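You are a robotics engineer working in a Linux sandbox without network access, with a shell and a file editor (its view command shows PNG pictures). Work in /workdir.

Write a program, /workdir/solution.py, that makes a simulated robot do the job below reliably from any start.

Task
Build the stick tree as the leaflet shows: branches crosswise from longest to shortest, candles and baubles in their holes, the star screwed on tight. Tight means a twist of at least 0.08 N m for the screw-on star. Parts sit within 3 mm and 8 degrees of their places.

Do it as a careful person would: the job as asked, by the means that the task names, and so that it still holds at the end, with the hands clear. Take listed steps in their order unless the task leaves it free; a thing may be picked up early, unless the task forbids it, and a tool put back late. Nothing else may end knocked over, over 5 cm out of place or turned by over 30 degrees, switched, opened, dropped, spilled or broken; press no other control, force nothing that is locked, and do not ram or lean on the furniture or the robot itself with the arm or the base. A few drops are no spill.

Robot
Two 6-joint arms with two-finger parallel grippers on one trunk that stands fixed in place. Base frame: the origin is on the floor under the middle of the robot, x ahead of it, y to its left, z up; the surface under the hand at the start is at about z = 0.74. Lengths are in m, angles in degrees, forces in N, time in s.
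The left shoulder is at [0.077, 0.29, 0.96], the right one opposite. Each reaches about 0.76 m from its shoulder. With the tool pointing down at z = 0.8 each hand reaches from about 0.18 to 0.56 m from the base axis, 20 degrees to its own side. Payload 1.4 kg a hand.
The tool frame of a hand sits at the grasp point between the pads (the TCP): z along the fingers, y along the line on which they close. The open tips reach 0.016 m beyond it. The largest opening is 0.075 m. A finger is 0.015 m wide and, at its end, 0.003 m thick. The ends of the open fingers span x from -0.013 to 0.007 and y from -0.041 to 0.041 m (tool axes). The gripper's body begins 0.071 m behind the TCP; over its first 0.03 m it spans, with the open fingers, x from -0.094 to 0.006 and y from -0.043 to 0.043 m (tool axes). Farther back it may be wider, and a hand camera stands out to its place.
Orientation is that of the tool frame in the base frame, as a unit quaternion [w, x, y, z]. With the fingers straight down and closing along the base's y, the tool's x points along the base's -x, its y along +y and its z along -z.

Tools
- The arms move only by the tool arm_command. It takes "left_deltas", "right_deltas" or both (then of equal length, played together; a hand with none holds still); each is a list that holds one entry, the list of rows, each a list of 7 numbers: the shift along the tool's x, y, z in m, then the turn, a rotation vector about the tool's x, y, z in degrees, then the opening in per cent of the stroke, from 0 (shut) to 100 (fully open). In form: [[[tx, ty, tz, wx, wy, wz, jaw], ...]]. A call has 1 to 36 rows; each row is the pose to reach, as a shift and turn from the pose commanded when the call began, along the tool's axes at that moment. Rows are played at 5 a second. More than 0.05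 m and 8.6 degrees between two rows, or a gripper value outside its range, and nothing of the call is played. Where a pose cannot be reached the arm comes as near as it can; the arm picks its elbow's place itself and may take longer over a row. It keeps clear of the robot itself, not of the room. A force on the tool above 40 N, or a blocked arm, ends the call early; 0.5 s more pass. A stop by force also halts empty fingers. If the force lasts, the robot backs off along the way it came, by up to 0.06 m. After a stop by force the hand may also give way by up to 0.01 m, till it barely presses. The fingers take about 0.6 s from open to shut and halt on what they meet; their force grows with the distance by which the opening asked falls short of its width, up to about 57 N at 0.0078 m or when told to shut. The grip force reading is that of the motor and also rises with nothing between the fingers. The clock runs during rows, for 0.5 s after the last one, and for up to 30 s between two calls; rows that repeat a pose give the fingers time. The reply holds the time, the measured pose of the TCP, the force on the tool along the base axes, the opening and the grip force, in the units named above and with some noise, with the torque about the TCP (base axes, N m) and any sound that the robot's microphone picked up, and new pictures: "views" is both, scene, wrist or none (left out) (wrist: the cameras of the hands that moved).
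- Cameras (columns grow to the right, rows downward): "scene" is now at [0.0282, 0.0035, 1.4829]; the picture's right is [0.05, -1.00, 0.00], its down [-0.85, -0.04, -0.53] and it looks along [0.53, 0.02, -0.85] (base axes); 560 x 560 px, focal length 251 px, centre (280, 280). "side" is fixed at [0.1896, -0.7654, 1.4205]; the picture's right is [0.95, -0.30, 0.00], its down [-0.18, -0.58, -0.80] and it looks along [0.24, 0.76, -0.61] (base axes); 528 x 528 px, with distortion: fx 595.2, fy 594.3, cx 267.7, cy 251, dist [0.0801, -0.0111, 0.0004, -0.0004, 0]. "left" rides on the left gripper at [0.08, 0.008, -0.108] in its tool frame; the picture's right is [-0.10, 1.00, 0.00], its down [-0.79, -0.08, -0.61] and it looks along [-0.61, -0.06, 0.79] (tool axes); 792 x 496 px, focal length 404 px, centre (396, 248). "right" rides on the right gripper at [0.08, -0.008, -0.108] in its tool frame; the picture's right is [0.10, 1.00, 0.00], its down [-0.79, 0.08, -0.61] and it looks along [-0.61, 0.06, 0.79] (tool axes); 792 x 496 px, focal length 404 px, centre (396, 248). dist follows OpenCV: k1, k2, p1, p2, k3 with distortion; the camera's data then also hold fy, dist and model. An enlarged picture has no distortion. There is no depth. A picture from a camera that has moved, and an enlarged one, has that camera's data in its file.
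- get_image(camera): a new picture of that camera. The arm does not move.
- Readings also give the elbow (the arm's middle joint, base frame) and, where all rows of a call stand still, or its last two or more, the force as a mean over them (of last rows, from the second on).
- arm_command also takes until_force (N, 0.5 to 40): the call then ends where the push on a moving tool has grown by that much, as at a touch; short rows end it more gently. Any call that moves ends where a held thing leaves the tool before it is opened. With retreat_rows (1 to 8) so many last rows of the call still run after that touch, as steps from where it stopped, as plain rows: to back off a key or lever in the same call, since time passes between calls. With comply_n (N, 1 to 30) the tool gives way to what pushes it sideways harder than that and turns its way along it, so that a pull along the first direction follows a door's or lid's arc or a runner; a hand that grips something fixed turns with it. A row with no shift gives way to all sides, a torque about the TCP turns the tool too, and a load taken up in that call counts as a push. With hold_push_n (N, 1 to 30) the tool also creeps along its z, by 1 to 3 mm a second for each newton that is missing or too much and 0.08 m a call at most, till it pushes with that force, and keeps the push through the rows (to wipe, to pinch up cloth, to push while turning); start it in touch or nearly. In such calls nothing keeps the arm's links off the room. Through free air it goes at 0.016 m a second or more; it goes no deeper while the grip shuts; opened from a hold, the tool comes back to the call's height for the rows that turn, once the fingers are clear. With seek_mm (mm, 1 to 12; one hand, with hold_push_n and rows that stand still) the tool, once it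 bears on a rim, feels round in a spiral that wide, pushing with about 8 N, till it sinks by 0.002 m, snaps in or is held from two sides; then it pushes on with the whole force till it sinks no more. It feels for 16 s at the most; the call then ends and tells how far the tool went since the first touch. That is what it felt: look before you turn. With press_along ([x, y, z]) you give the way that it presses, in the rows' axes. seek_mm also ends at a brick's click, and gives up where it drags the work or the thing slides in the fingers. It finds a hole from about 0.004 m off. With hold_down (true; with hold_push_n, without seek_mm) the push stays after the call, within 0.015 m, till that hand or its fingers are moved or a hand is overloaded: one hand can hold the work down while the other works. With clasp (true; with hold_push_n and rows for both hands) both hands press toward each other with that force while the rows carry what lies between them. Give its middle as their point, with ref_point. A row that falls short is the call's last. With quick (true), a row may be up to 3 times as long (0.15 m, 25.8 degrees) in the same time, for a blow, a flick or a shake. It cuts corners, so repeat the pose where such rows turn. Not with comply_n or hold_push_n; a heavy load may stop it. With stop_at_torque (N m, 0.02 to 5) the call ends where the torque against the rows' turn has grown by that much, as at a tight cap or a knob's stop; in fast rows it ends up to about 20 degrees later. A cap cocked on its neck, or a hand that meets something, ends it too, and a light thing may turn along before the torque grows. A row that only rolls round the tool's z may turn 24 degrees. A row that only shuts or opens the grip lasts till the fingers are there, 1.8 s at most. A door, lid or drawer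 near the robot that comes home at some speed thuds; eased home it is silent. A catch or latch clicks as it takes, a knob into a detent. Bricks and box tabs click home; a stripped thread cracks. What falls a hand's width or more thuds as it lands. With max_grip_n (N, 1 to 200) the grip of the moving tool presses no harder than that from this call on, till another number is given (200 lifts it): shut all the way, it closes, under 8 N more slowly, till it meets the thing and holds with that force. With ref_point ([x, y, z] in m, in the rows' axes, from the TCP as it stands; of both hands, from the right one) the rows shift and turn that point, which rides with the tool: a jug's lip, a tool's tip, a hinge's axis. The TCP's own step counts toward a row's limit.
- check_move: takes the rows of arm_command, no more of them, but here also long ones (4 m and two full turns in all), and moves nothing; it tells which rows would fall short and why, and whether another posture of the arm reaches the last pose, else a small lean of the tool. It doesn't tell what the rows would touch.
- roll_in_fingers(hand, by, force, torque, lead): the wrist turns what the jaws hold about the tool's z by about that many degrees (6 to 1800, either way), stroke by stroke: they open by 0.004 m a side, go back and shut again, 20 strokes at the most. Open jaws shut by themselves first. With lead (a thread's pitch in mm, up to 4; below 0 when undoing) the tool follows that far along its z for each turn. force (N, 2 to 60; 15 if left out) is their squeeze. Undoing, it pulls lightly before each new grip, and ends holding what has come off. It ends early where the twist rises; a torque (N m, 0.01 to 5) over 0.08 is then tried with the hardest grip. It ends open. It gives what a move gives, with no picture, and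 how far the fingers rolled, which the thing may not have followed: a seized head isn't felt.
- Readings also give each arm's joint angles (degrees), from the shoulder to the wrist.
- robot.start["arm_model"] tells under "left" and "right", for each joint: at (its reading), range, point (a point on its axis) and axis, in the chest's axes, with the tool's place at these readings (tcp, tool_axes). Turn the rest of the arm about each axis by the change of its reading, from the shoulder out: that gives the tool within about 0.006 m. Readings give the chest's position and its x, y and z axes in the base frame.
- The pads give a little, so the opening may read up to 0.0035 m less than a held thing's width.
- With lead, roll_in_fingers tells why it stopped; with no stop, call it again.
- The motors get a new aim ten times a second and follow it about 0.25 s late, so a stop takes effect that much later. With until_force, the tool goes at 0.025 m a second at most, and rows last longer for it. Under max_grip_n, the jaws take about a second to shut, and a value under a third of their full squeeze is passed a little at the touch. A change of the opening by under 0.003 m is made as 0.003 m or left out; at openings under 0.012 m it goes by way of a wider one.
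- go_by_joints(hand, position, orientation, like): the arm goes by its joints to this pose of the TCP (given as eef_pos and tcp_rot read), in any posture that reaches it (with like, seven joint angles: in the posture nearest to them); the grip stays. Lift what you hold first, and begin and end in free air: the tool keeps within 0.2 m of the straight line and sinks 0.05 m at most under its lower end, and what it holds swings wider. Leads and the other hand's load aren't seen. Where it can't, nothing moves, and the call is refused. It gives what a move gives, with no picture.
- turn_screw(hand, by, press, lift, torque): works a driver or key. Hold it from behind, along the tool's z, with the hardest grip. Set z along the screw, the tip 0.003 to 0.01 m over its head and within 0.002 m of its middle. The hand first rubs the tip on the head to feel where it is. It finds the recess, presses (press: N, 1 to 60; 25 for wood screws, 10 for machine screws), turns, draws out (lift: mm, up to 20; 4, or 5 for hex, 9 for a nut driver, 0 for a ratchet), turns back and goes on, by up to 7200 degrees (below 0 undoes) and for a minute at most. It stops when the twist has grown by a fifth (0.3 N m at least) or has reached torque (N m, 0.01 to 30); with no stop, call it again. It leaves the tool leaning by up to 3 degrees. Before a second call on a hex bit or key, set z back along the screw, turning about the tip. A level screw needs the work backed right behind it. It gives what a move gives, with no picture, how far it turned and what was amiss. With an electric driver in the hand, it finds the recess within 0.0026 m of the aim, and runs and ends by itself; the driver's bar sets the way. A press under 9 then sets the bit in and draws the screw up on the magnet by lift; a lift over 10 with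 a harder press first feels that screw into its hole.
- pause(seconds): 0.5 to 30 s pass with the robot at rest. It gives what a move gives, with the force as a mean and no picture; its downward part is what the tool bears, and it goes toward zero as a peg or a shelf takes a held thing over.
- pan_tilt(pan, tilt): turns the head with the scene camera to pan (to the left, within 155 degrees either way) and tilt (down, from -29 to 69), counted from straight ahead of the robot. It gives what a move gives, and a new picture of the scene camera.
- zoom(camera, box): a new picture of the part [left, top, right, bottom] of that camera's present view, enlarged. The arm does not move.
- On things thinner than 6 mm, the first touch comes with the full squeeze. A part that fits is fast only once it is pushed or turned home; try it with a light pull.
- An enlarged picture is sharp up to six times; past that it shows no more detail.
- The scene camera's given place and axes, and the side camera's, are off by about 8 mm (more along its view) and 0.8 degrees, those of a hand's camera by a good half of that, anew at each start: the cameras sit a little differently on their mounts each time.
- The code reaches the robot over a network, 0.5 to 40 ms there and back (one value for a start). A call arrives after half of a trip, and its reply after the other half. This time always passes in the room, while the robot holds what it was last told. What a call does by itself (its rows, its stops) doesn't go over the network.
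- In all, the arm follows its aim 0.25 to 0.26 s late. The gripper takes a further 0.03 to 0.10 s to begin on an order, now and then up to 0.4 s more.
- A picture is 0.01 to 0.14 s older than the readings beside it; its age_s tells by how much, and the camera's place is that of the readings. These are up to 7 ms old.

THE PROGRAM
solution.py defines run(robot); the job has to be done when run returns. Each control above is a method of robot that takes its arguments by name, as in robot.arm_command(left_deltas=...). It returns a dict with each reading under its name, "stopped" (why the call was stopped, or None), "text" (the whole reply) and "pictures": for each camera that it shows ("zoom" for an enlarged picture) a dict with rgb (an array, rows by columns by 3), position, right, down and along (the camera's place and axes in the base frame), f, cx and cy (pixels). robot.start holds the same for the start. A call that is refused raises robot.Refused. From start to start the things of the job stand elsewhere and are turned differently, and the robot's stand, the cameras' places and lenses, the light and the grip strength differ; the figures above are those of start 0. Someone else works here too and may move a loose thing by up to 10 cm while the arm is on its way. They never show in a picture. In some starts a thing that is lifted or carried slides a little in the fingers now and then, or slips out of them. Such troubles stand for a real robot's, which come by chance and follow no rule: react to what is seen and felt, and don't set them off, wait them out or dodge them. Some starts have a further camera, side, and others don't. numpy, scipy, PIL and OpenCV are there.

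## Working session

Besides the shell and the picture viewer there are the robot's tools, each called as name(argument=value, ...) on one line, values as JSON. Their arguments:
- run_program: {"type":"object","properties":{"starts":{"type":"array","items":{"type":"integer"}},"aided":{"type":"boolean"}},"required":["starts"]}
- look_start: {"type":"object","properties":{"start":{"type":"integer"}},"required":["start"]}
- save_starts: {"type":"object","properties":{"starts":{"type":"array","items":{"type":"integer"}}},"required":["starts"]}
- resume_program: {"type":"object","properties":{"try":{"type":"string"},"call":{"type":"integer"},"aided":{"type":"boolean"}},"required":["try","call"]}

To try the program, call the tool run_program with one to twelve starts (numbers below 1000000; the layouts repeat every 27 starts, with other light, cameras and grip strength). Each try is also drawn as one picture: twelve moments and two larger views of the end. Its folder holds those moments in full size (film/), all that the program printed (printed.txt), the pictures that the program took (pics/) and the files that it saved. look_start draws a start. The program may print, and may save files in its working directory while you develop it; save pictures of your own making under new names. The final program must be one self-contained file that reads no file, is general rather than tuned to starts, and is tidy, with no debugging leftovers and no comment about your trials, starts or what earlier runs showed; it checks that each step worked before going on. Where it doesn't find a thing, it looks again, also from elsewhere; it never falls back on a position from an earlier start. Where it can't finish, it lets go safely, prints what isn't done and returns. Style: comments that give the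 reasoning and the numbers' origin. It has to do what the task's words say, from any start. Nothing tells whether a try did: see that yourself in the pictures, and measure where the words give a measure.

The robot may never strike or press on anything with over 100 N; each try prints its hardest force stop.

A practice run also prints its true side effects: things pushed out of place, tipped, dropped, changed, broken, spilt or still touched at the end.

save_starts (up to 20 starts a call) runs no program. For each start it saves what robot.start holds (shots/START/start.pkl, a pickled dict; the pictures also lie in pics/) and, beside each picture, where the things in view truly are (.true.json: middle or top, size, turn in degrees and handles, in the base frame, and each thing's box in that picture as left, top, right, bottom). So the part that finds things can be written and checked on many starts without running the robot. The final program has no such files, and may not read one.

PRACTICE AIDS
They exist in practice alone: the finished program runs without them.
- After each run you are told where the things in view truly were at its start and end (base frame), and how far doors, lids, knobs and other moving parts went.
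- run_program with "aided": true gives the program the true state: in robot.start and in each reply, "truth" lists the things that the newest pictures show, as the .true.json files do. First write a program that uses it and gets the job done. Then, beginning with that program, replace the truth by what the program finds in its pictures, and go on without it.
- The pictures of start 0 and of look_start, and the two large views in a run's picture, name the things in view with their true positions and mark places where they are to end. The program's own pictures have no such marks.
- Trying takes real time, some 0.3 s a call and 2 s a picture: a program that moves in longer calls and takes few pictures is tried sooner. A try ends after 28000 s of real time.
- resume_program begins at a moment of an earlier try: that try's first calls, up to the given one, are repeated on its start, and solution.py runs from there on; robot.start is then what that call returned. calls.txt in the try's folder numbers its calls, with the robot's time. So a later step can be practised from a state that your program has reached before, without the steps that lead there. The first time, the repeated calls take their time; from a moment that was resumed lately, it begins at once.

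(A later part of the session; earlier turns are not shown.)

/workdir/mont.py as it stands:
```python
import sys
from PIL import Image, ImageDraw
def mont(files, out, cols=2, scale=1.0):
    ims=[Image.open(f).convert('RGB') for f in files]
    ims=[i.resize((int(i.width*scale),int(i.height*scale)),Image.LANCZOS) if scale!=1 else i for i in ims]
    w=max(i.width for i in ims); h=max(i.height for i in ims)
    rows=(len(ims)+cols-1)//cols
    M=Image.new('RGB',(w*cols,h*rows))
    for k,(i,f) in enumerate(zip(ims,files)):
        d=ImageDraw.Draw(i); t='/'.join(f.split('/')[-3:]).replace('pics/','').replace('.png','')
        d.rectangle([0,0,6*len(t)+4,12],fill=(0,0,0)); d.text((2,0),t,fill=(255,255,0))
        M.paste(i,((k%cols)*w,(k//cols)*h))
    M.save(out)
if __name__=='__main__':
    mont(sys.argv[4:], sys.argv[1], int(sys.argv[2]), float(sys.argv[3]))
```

View /workdir/tmp/a.png

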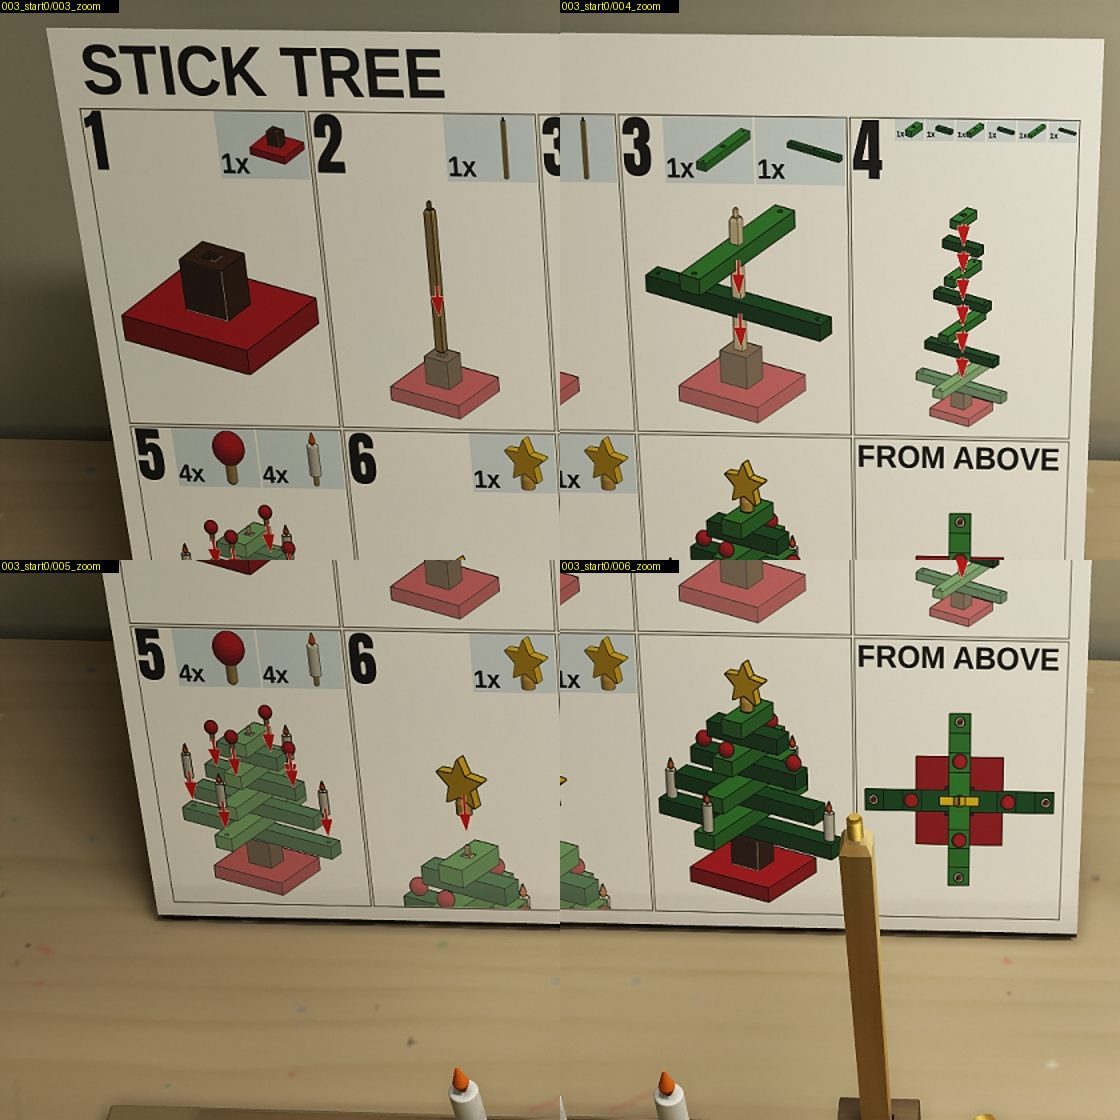

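View /workdir/tmp/b.png

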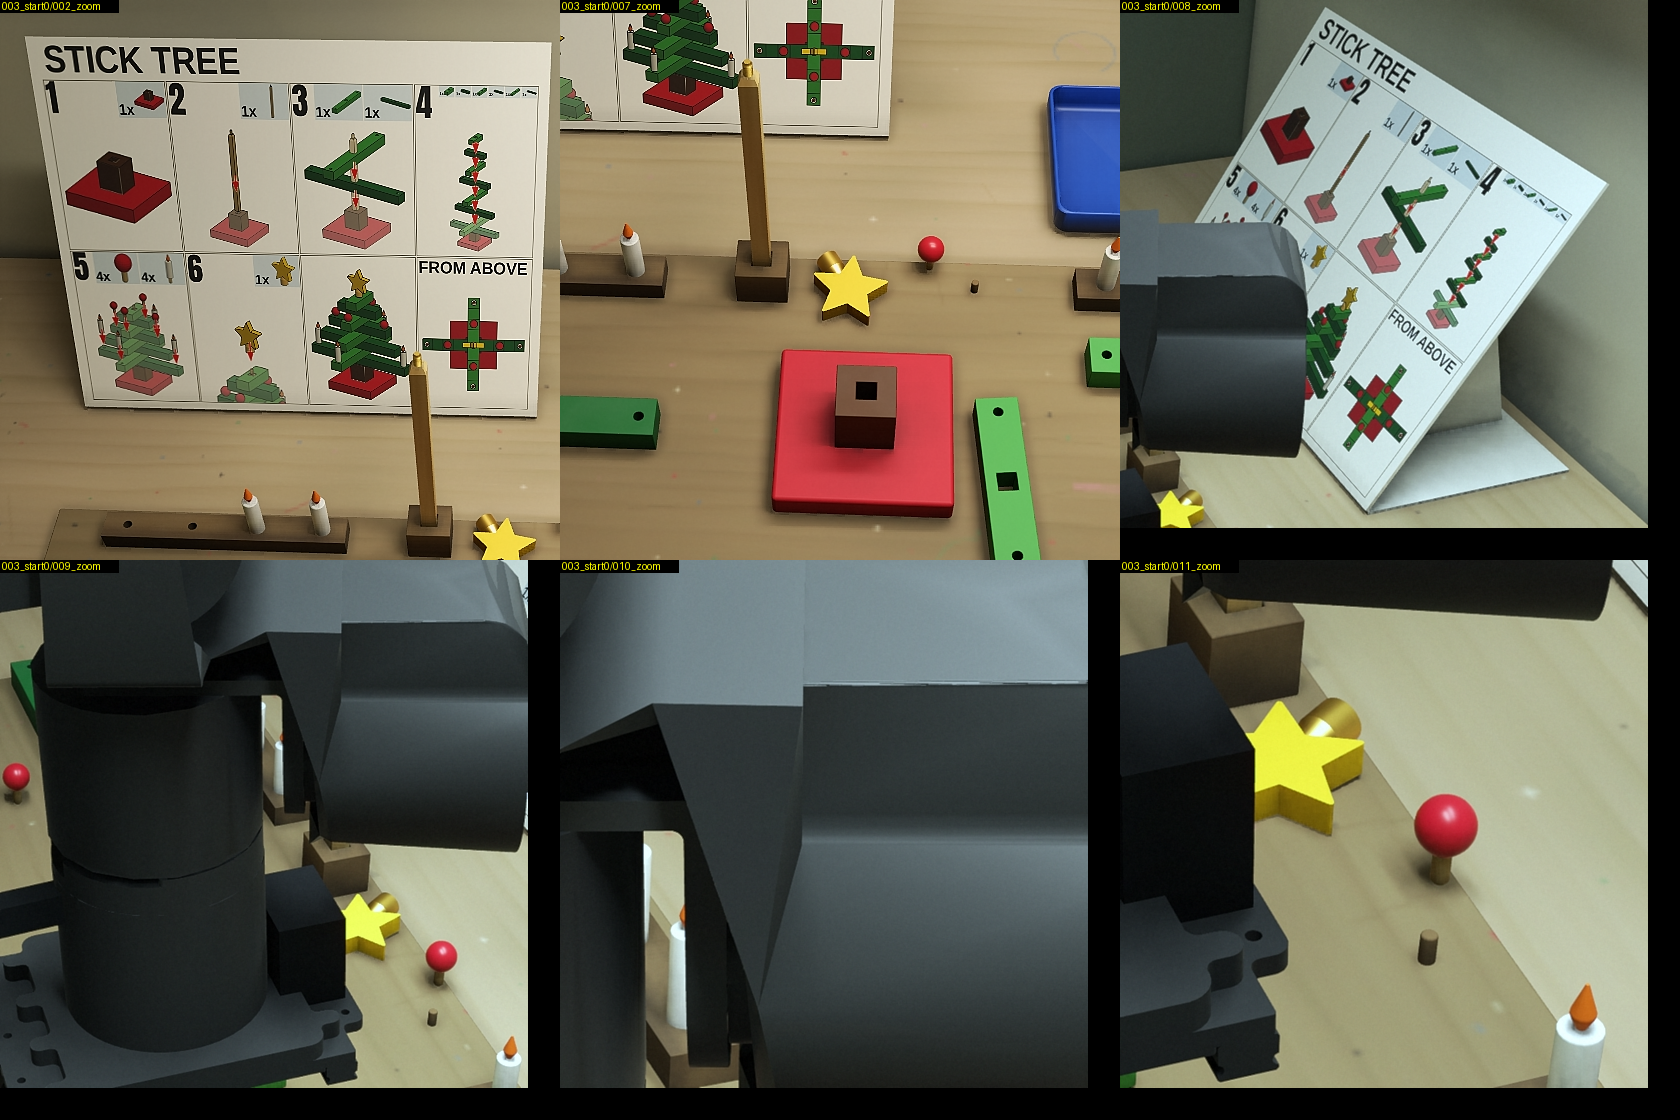

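```bash
cd /workdir; cat > lay.py <<'EOF'
import json,glob,sys
for s in range(31):
    T={}
    for c in ('scene','left','right','side'):
        try: d=json.load(open(f'shots/{s}/pics/000_{c}.true.json'))
        except: continue
        for t in d['things']:
            T[(t['name'],tuple(t['centre']))]=t
    print('start',s, 'side' if glob.glob(f'shots/{s}/pics/000_side.png') else '')
    names=sorted(set(k[0] for k in T))
    for n in names:
        print('   ',n[:14],' '.join('%s(%.3f,%.3f,%.3f|%d%s)'%(('L%d'%(t['size'][0]*1000) if 'branch' in n else ''),*t['centre'],t['yaw'],(' T%d'%t['tilt'] if t['tilt'] else '')) for k,t in T.items() if k[0]==n))
EOF
python3 lay.py | head -120
```

```text
start 0 side
    square trunk r (0.574,0.075,0.855|-90)
    tree branch L250(0.449,0.262,0.759|-90) L225(0.509,-0.262,0.759|-90) L200(0.394,-0.296,0.759|101) L175(0.505,0.351,0.759|-88) L150(0.308,0.357,0.759|-131) L125(0.410,-0.091,0.759|5) L100(0.300,-0.312,0.759|-50) L75(0.282,-0.012,0.759|-54)
    wooden bauble (0.593,-0.043,0.764|-40) (0.603,-0.222,0.755|79) (0.400,0.227,0.764|155)
    wooden candle (0.572,0.165,0.783|-90) (0.572,-0.165,0.783|-90) (0.572,0.220,0.783|-90) (0.572,-0.220,0.783|-90)
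start 1 side
    square trunk r (0.574,0.075,0.855|-90)
    tree branch L250(0.443,0.390,0.759|-3) L225(0.509,-0.262,0.759|-90) L200(0.417,-0.302,0.759|-110) L175(0.509,0.262,0.759|-90) L150(0.318,0.266,0.759|100) L125(0.286,-0.019,0.759|-122) L100(0.309,-0.202,0.759|-104) L75(0.402,0.208,0.759|94)
    wooden bauble (0.448,0.231,0.764|-134) (0.572,-0.275,0.766|-90) (0.349,0.152,0.764|174)
    wooden candle (0.572,0.165,0.783|-90) (0.572,-0.165,0.783|-90) (0.572,0.220,0.783|-90) (0.572,-0.220,0.783|-90)
start 2 side
    square trunk r (0.574,0.125,0.855|-90)
    tree branch L250(0.362,0.426,0.759|-95) L225(0.534,-0.240,0.759|-90) L200(0.389,-0.212,0.759|-90) L175(0.515,0.238,0.759|79) L150(0.281,0.393,0.759|-105) L125(0.449,-0.212,0.759|-90) L100(0.306,0.067,0.759|61) L75(0.515,0.445,0.759|-177)
    wooden bauble (0.542,0.404,0.757|66 T75) (0.610,-0.180,0.755|-12) (0.380,0.218,0.764|-91)
    wooden candle (0.572,0.215,0.783|-90) (0.572,-0.115,0.783|-90) (0.572,0.270,0.783|-90) (0.572,-0.170,0.783|-90)
start 3 side
    square trunk r (0.574,0.125,0.855|-90)
    tree branch L250(0.449,0.312,0.759|-90) L225(0.476,-0.270,0.759|80) L200(0.389,-0.212,0.759|-90) L175(0.519,0.404,0.759|-97) L150(0.301,0.335,0.759|115) L125(0.304,-0.165,0.759|-37) L100(0.331,0.007,0.759|-89) L75(0.259,0.031,0.750|83)
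    wooden bauble (0.531,0.149,0.764|-29) (0.613,-0.279,0.755|123) (0.515,0.276,0.764|-42)
    wooden candle (0.572,0.215,0.783|-90) (0.572,-0.115,0.783|-90) (0.572,0.270,0.783|-90) (0.572,-0.170,0.783|-90)
start 4 side
    square trunk r (0.574,0.125,0.855|-90)
    tree branch L250(0.449,0.312,0.759|-90) L225(0.525,-0.160,0.759|83) L200(0.433,-0.210,0.759|-107) L175(0.366,0.369,0.759|77) L150(0.290,0.124,0.759|-54) L125(0.313,-0.149,0.759|-88) L100(0.264,-0.014,0.755|-85 T26) L75(0.485,0.138,0.759|-178)
    wooden bauble (0.501,0.200,0.764|-147) (0.604,-0.163,0.755|72) (0.547,0.167,0.764|-171)
    wooden candle (0.572,0.215,0.783|-90) (0.572,-0.115,0.783|-90) (0.572,0.270,0.783|-90) (0.572,-0.170,0.783|-90)
start 5 side
    square trunk r (0.524,0.125,0.855|-90)
    tree branch L250(0.399,0.312,0.759|-90) L225(0.459,-0.212,0.759|-90) L200(0.339,-0.212,0.759|-90) L175(0.459,0.279,0.759|91) L150(0.334,0.344,0.759|-83) L125(0.399,-0.212,0.759|-90) L100(0.257,-0.153,0.759|-72) L75(0.267,0.111,0.759|-177)
    wooden bauble (0.499,0.073,0.764|15) (0.482,-0.061,0.764|-119) (0.357,0.144,0.764|-157)
    wooden candle (0.522,0.215,0.783|-90) (0.522,-0.115,0.783|-90) (0.522,0.270,0.783|-90) (0.522,-0.170,0.783|-90)
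start 6 side
    square trunk r (0.524,-0.025,0.855|-90)
    tree branch L250(0.399,0.162,0.759|-90) L225(0.444,-0.344,0.759|-71) L200(0.339,-0.362,0.759|-90) L175(0.459,0.162,0.759|-90) L150(0.238,0.077,0.759|71) L125(0.266,-0.176,0.759|-151) L100(0.240,-0.293,0.759|-92) L75(0.339,0.108,0.759|127)
    wooden bauble (0.519,0.023,0.764|-93) (0.230,-0.401,0.764|-76) (0.316,0.185,0.764|-148)
    wooden candle (0.522,0.065,0.783|-90) (0.522,-0.265,0.783|-90) (0.522,0.120,0.783|-90) (0.522,-0.320,0.783|-90)
start 7 side
    square trunk r (0.524,0.025,0.855|-90)
    tree branch L250(0.399,0.212,0.759|-90) L225(0.459,-0.312,0.759|-90) L200(0.277,-0.380,0.759|-102) L175(0.459,0.212,0.759|-90) L150(0.241,0.206,0.759|88) L125(0.399,-0.312,0.759|-90) L100(0.273,-0.209,0.759|68) L75(0.339,0.212,0.759|-90)
    wooden bauble (0.361,0.040,0.764|155) (0.502,-0.153,0.764|42) (0.357,0.344,0.764|-112)
    wooden candle (0.522,0.115,0.783|-90) (0.522,-0.215,0.783|-90) (0.522,0.170,0.783|-90) (0.522,-0.270,0.783|-90)
start 8 side
    square trunk r (0.524,0.025,0.855|-90)
    tree branch L250(0.399,0.212,0.759|-90) L225(0.459,-0.312,0.759|-90) L200(0.339,-0.312,0.759|-90) L175(0.323,0.213,0.759|-94) L150(0.255,0.191,0.759|-81) L125(0.248,-0.310,0.759|103) L100(0.262,-0.003,0.759|76) L75(0.340,0.044,0.759|-3)
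    wooden bauble (0.482,0.081,0.764|170) (0.313,-0.103,0.764|87) (0.546,0.066,0.764|-101)
    wooden candle (0.522,0.115,0.783|-90) (0.522,-0.215,0.783|-90) (0.522,0.170,0.783|-90) (0.522,-0.270,0.783|-90)
start 9 side
    square trunk r (0.574,0.025,0.855|-90)
    tree branch L250(0.427,0.317,0.759|87) L225(0.515,-0.270,0.759|94) L200(0.389,-0.312,0.759|-90) L175(0.509,0.212,0.759|-90) L150(0.303,0.277,0.759|84) L125(0.449,-0.312,0.759|-90) L100(0.306,-0.320,0.759|-161) L75(0.308,0.030,0.759|59)
    wooden bauble (0.536,-0.091,0.764|45) (0.650,-0.388,0.748|-104 T75) (0.381,0.255,0.764|-115)
    wooden candle (0.572,0.115,0.783|-90) (0.572,-0.215,0.783|-90) (0.572,0.170,0.783|-90) (0.572,-0.270,0.783|-90)
start 10 side
    square trunk r (0.524,0.125,0.855|-90)
    tree branch L250(0.399,0.312,0.759|-90) L225(0.459,-0.212,0.759|-90) L200(0.339,-0.212,0.759|-90) L175(0.463,0.229,0.759|88) L150(0.246,0.218,0.759|-59) L125(0.220,-0.203,0.755|90 T28) L100(0.215,-0.049,0.756|-76 T14) L75(0.339,0.312,0.759|-90)
    wooden bauble (0.539,0.079,0.764|60) (0.398,-0.209,0.764|-13) (0.271,0.388,0.764|-62)
    wooden candle (0.522,0.215,0.783|-90) (0.522,-0.115,0.783|-90) (0.522,0.270,0.783|-90) (0.522,-0.170,0.783|-90)
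start 11 side
    square trunk r (0.524,0.025,0.855|-90)
    tree branch L250(0.399,0.212,0.759|-90) L225(0.489,-0.147,0.759|-6) L200(0.253,-0.111,0.759|87) L175(0.459,0.212,0.759|-90) L150(0.324,0.232,0.759|-64) L125(0.355,-0.350,0.759|73) L100(0.224,-0.348,0.758|53 T12) L75(0.255,0.086,0.759|150)
    wooden bauble (0.447,0.347,0.764|-16) (0.546,-0.345,0.764|-70) (0.509,0.362,0.755|81)
    wooden candle (0.522,0.115,0.783|-90) (0.522,-0.215,0.783|-90) (0.522,0.170,0.783|-90) (0.522,-0.270,0.783|-90)
start 12 side
    square trunk r (0.574,0.075,0.855|-90)
    tree branch L250(0.314,0.001,0.759|77) L225(0.509,-0.262,0.759|-90) L200(0.389,-0.262,0.759|-90) L175(0.474,0.391,0.759|74) L150(0.330,0.223,0.759|-118) L125(0.282,-0.309,0.759|59) L100(0.304,-0.188,0.759|-159) L75(0.546,0.409,0.757|-80 T11)
    wooden bauble (0.363,0.382,0.764|-115) (0.445,-0.115,0.764|172) (0.532,0.029,0.764|145)
    wooden candle (0.572,0.165,0.783|-90) (0.572,-0.165,0.783|-90) (0.572,0.220,0.783|-90) (0.572,-0.220,0.783|-90)
start 13 side
    square trunk r (0.524,0.075,0.855|-90)
    tree branch L250(0.359,0.383,0.759|-178) L225(0.454,-0.118,0.759|3) L200(0.339,-0.262,0.759|-90) L175(0.459,0.262,0.759|-90) L150(0.278,0.138,0.759|-50) L125(0.399,-0.262,0.759|-90) L100(0.284,-0.107,0.759|106) L75(0.270,-0.001,0.759|84)
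    wooden bauble (0.352,0.256,0.764|81) (0.500,-0.263,0.764|105) (0.396,0.281,0.764|14)
    wooden candle (0.522,0.165,0.783|-90) (0.522,-0.165,0.783|-90) (0.522,0.220,0.783|-90) (0.522,-0.220,0.783|-90)
start 14 side
    square trunk r (0.574,0.075,0.855|-90)
    tree branch L250(0.449,0.262,0.759|-90) L225(0.509,-0.262,0.759|-90) L200(0.389,-0.262,0.759|-90) L175(0.512,0.365,0.759|-95) L150(0.313,0.316,0.759|66) L125(0.449,-0.262,0.759|-90) L100(0.301,-0.149,0.759|24) L75(0.284,0.192,0.759|45)
    wooden bauble (0.536,0.135,0.764|-50) (0.325,-0.287,0.764|-61) (0.579,0.133,0.764|40)
    wooden candle (0.572,0.165,0.783|-90) (0.572,-0.165,0.783|-90) (0.572,0.220,0.783|-90) (0.572,-0.220,0.783|-90)
start 15 side
    square trunk r (0.574,0.125,0.855|-90)
    tree branch L250(0.449,0.312,0.759|-90) L225(0.450,-0.062,0.759|171) L200(0.389,-0.212,0.759|-90) L175(0.509,0.312,0.759|-90) L150(0.356,0.261,0.759|-76) L125(0.449,-0.212,0.759|-90) L100(0.306,-0.076,0.759|96) L75(0.294,0.150,0.759|-4)
    wooden bauble (0.374,0.435,0.764|136) (0.507,-0.133,0.764|-42) (0.548,0.446,0.764|-123)
    wooden candle (0.572,0.215,0.783|-90) (0.572,-0.115,0.783|-90) (0.572,0.270,0.783|-90) (0.572,-0.170,0.783|-90)
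start 16 side
    square trunk r (0.574,0.125,0.855|-90)
    tree branch L250(0.449,0.312,0.759|-90) L225(0.509,-0.212,0.759|-90) L200(0.389,-0.212,0.759|-90) L175(0.509,0.312,0.759|-90) L150(0.382,0.297,0.759|-99) L125(0.449,-0.212,0.759|-90) L100(0.260,-0.120,0.750|-90) L75(0.286,0.174,0.759|127)
    wooden bauble (0.361,0.140,0.764|105) (0.556,-0.262,0.766|-123) (0.537,0.170,0.764|-117)
    wooden candle (0.572,0.215,0.783|-90) (0.572,-0.115,0.783|-90) (0.572,0.270,0.783|-90) (0.572,-0.170,0.783|-90)
start 17 side
    square trunk r (0.574,0.025,0.855|-90)
    tree branch L250(0.449,0.212,0.759|-90) L225(0.509,-0.312,0.759|-90) L200(0.317,-0.298,0.759|128) L175(0.507,0.188,0.759|82) L150(0.342,0.016,0.759|105) L125(0.449,-0.312,0.759|-90) L100(0.307,-0.150,0.759|-41) L75(0.271,0.239,0.757|123 T14)
    wooden bauble (0.405,0.272,0.764|-144) (0.539,-0.139,0.764|13) (0.354,0.144,0.764|144)
    wooden candle (0.572,0.115,0.783|-90) (0.572,-0.215,0.783|-90) (0.572,0.170,0.783|-90) (0.572,-0.270,0.783|-90)
start 18 side
    square trunk r (0.624,0.025,0.855|-90)
    tree branch L250(0.499,0.212,0.759|-90) L225(0.559,-0.312,0.759|-90) L200(0.439,-0.312,0.759|-90) L175(0.559,0.212,0.759|-90) L150(0.360,0.050,0.759|131) L125(0.331,-0.172,0.759|123) L100(0.346,-0.295,0.759|7) L75(0.388,0.176,0.759|-57)
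    wooden bauble (0.450,0.085,0.764|-122) (0.611,-0.180,0.764|83) (0.418,0.322,0.764|50)
    wooden candle (0.622,0.115,0.783|-90) (0.622,-0.215,0.783|-90) (0.622,0.170,0.783|-90) (0.622,-0.270,0.783|-90)
start 19 side
    square trunk r (0.624,0.075,0.855|-90)
    tree branch L250(0.499,0.262,0.759|-90) L225(0.559,-0.262,0.759|-90) L200(0.320,-0.199,0.756|93 T21) L175(0.559,0.262,0.759|-90) L150(0.314,0.208,0.756|-101 T13) L125(0.457,-0.286,0.759|-97) L100(0.379,-0.262,0.759|-90) L75(0.401,0.330,0.759|31)
    wooden bauble (0.617,0.030,0.764|42) (0.520,-0.105,0.764|101) (0.395,0.255,0.764|-69)
    wooden candle (0.622,0.165,0.783|-90) (0.622,-0.165,0.783|-90) (0.622,0.220,0.783|-90) (0.622,-0.220,0.783|-90)
start 20 side
    square trunk r (0.524,0.125,0.855|-90)
    tree branch L250(0.214,0.287,0.756|-95 T13) L225(0.201,-0.221,0.750|88) L200(0.339,-0.212,0.759|-90) L175(0.459,0.312,0.759|-90) L150(0.287,0.329,0.759|96) L125(0.450,-0.275,0.759|-91) L100(0.442,-0.117,0.759|-143) L75(0.390,0.394,0.759|-134)
    wooden bauble (0.360,0.159,0.764|-84) (0.444,-0.181,0.764|-88) (0.356,0.308,0.764|78)
    wooden candle (0.522,0.215,0.783|-90) (0.522,-0.115,0.783|-90) (0.522,0.270,0.783|-90) (0.522,-0.170,0.783|-90)
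start 21 side
    square trunk r (0.524,-0.025,0.855|-90)
    tree branch L250(0.399,0.162,0.759|-90) L225(0.460,-0.383,0.759|-91) L200(0.339,-0.362,0.759|-90) L175(0.459,0.162,0.759|-90) L150(0.264,-0.052,0.759|111) L125(0.231,-0.308,0.759|66) L100(0.234,-0.430,0.759|-150) L75(0.306,0.268,0.759|40)
    wooden bauble (0.460,0.000,0.764|125) (0.557,-0.359,0.755|108) (0.400,-0.004,0.764|-137)
    wooden candle (0.522,0.065,0.783|-90) (0.522,-0.265,0.783|-90) (0.522,0.120,0.783|-90) (0.522,-0.320,0.783|-90)
start 22 side
    square trunk r (0.574,0.125,0.855|-90)
    tree branch L250(0.449,0.312,0.759|-90) L225(0.509,-0.212,0.759|-90) L200(0.389,-0.212,0.759|-90) L175(0.509,0.312,0.759|-90) L150(0.353,0.430,0.759|-45) L125(0.310,-0.202,0.759|119) L100(0.334,-0.021,0.759|123) L75(0.376,0.185,0.759|-54)
    wooden bauble (0.566,0.156,0.764|179) (0.468,-0.056,0.764|86) (0.505,0.169,0.764|178)
    wooden candle (0.572,0.215,0.783|-90) (0.572,-0.115,0.783|-90) (0.572,0.270,0.783|-90) (0.572,-0.170,0.783|-90)
start 23 side
    square trunk r (0.474,0.125,0.855|-90)
    tree branch L250(0.349,0.312,0.759|-90) L225(0.409,-0.212,0.759|-90) L200(0.240,0.026,0.759|-91) L175(0.409,0.312,0.759|-90) L150(0.236,0.240,0.759|-1) L125(0.349,-0.212,0.759|-90) L100(0.214,-0.244,0.759|95) L75(0.272,0.374,0.759|-154)
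    wooden bauble (0.360,0.156,0.764|-77) (0.438,0.430,0.764|-167) (0.353,-0.324,0.764|-162)
    wooden candle (0.472,0.215,0.783|-90) (0.472,-0.115,0.783|-90) (0.472,0.270,0.783|-90) (0.472,-0.170,0.783|-90)
```

```bash
cd /workdir; python3 lay.py | tail -35; python3 - <<'EOF'
from PIL import Image
import subprocess
fs=[]
for s in range(27):
    im=Image.open(f'shots/{s}/pics/000_side.png'); fs.append(f'shots/{s}/pics/000_side.png')
from mont import mont
mont(fs[:12],'tmp/a.png',4,0.9)
mont(fs[12:27],'tmp/b.png',5,0.75)
mont([f'shots/{s}/pics/000_scene.png' for s in range(1,13)],'tmp/c.png',4,0.85)
EOF
```

```text
start 24 side
    square trunk r (0.574,0.125,0.855|-90)
    tree branch L250(0.449,0.312,0.759|-90) L225(0.509,-0.212,0.759|-90) L200(0.305,-0.024,0.759|60) L175(0.516,0.374,0.759|-96) L150(0.327,0.256,0.759|92) L125(0.449,-0.212,0.759|-90) L100(0.336,-0.248,0.759|-110) L75(0.371,0.427,0.759|173)
    wooden bauble (0.276,0.203,0.754|-105 T35) (0.523,-0.063,0.764|33) (0.483,0.147,0.764|-43)
    wooden candle (0.572,0.215,0.783|-90) (0.572,-0.115,0.783|-90) (0.572,0.270,0.783|-90) (0.572,-0.170,0.783|-90)
start 25 side
    square trunk r (0.624,0.025,0.855|-90)
    tree branch L250(0.499,0.212,0.759|-90) L225(0.559,-0.312,0.759|-90) L200(0.439,-0.312,0.759|-90) L175(0.569,0.328,0.759|-92) L150(0.369,0.096,0.759|-133) L125(0.347,-0.178,0.759|-94) L100(0.379,-0.312,0.759|-90) L75(0.395,0.241,0.759|142)
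    wooden bauble (0.416,-0.015,0.764|171) (0.487,-0.334,0.764|12) (0.510,0.058,0.764|-82)
    wooden candle (0.622,0.115,0.783|-90) (0.622,-0.215,0.783|-90) (0.622,0.170,0.783|-90) (0.622,-0.270,0.783|-90)
start 26 side
    square trunk r (0.574,0.025,0.855|-90)
    tree branch L250(0.449,0.212,0.759|-90) L225(0.509,-0.312,0.759|-90) L200(0.389,-0.312,0.759|-90) L175(0.509,0.212,0.759|-90) L150(0.284,0.180,0.759|88) L125(0.449,-0.312,0.759|-90) L100(0.317,-0.375,0.759|127) L75(0.329,0.021,0.759|15)
    wooden bauble (0.314,0.302,0.764|116) (0.474,-0.165,0.764|-169) (0.589,0.263,0.766|-104 T4)
    wooden candle (0.572,0.115,0.783|-90) (0.572,-0.215,0.783|-90) (0.572,0.170,0.783|-90) (0.572,-0.270,0.783|-90)
start 27 side
    square trunk r (0.574,0.075,0.855|-90)
    tree branch L250(0.449,0.262,0.759|-90) L225(0.509,-0.262,0.759|-90) L200(0.394,-0.296,0.759|101) L175(0.505,0.351,0.759|-88) L150(0.308,0.357,0.759|-131) L125(0.410,-0.091,0.759|5) L100(0.300,-0.312,0.759|-50) L75(0.282,-0.012,0.759|-54)
    wooden bauble (0.593,-0.043,0.764|-40) (0.603,-0.222,0.755|79) (0.400,0.227,0.764|155)
    wooden candle (0.572,0.165,0.783|-90) (0.572,-0.165,0.783|-90) (0.572,0.220,0.783|-90) (0.572,-0.220,0.783|-90)
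start 28 side
    square trunk r (0.574,0.075,0.855|-90)
    tree branch L250(0.443,0.390,0.759|-3) L225(0.509,-0.262,0.759|-90) L200(0.417,-0.302,0.759|-110) L175(0.509,0.262,0.759|-90) L150(0.318,0.266,0.759|100) L125(0.286,-0.019,0.759|-122) L100(0.309,-0.202,0.759|-104) L75(0.402,0.208,0.759|94)
    wooden bauble (0.448,0.231,0.764|-134) (0.572,-0.275,0.766|-90) (0.349,0.152,0.764|174)
    wooden candle (0.572,0.165,0.783|-90) (0.572,-0.165,0.783|-90) (0.572,0.220,0.783|-90) (0.572,-0.220,0.783|-90)
start 29 side
    square trunk r (0.574,0.125,0.855|-90)
    tree branch L250(0.362,0.426,0.759|-95) L225(0.534,-0.240,0.759|-90) L200(0.389,-0.212,0.759|-90) L175(0.515,0.238,0.759|79) L150(0.281,0.393,0.759|-105) L125(0.449,-0.212,0.759|-90) L100(0.306,0.067,0.759|61) L75(0.515,0.445,0.759|-177)
    wooden bauble (0.542,0.404,0.757|66 T75) (0.610,-0.180,0.755|-12) (0.380,0.218,0.764|-91)
    wooden candle (0.572,0.215,0.783|-90) (0.572,-0.115,0.783|-90) (0.572,0.270,0.783|-90) (0.572,-0.170,0.783|-90)
start 30 side
    square trunk r (0.574,0.125,0.855|-90)
    tree branch L250(0.449,0.312,0.759|-90) L225(0.476,-0.270,0.759|80) L200(0.389,-0.212,0.759|-90) L175(0.519,0.404,0.759|-97) L150(0.301,0.335,0.759|115) L125(0.304,-0.165,0.759|-37) L100(0.331,0.007,0.759|-89) L75(0.259,0.031,0.750|83)
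    wooden bauble (0.531,0.149,0.764|-29) (0.613,-0.279,0.755|123) (0.515,0.276,0.764|-42)
    wooden candle (0.572,0.215,0.783|-90) (0.572,-0.115,0.783|-90) (0.572,0.270,0.783|-90) (0.572,-0.170,0.783|-90)
```

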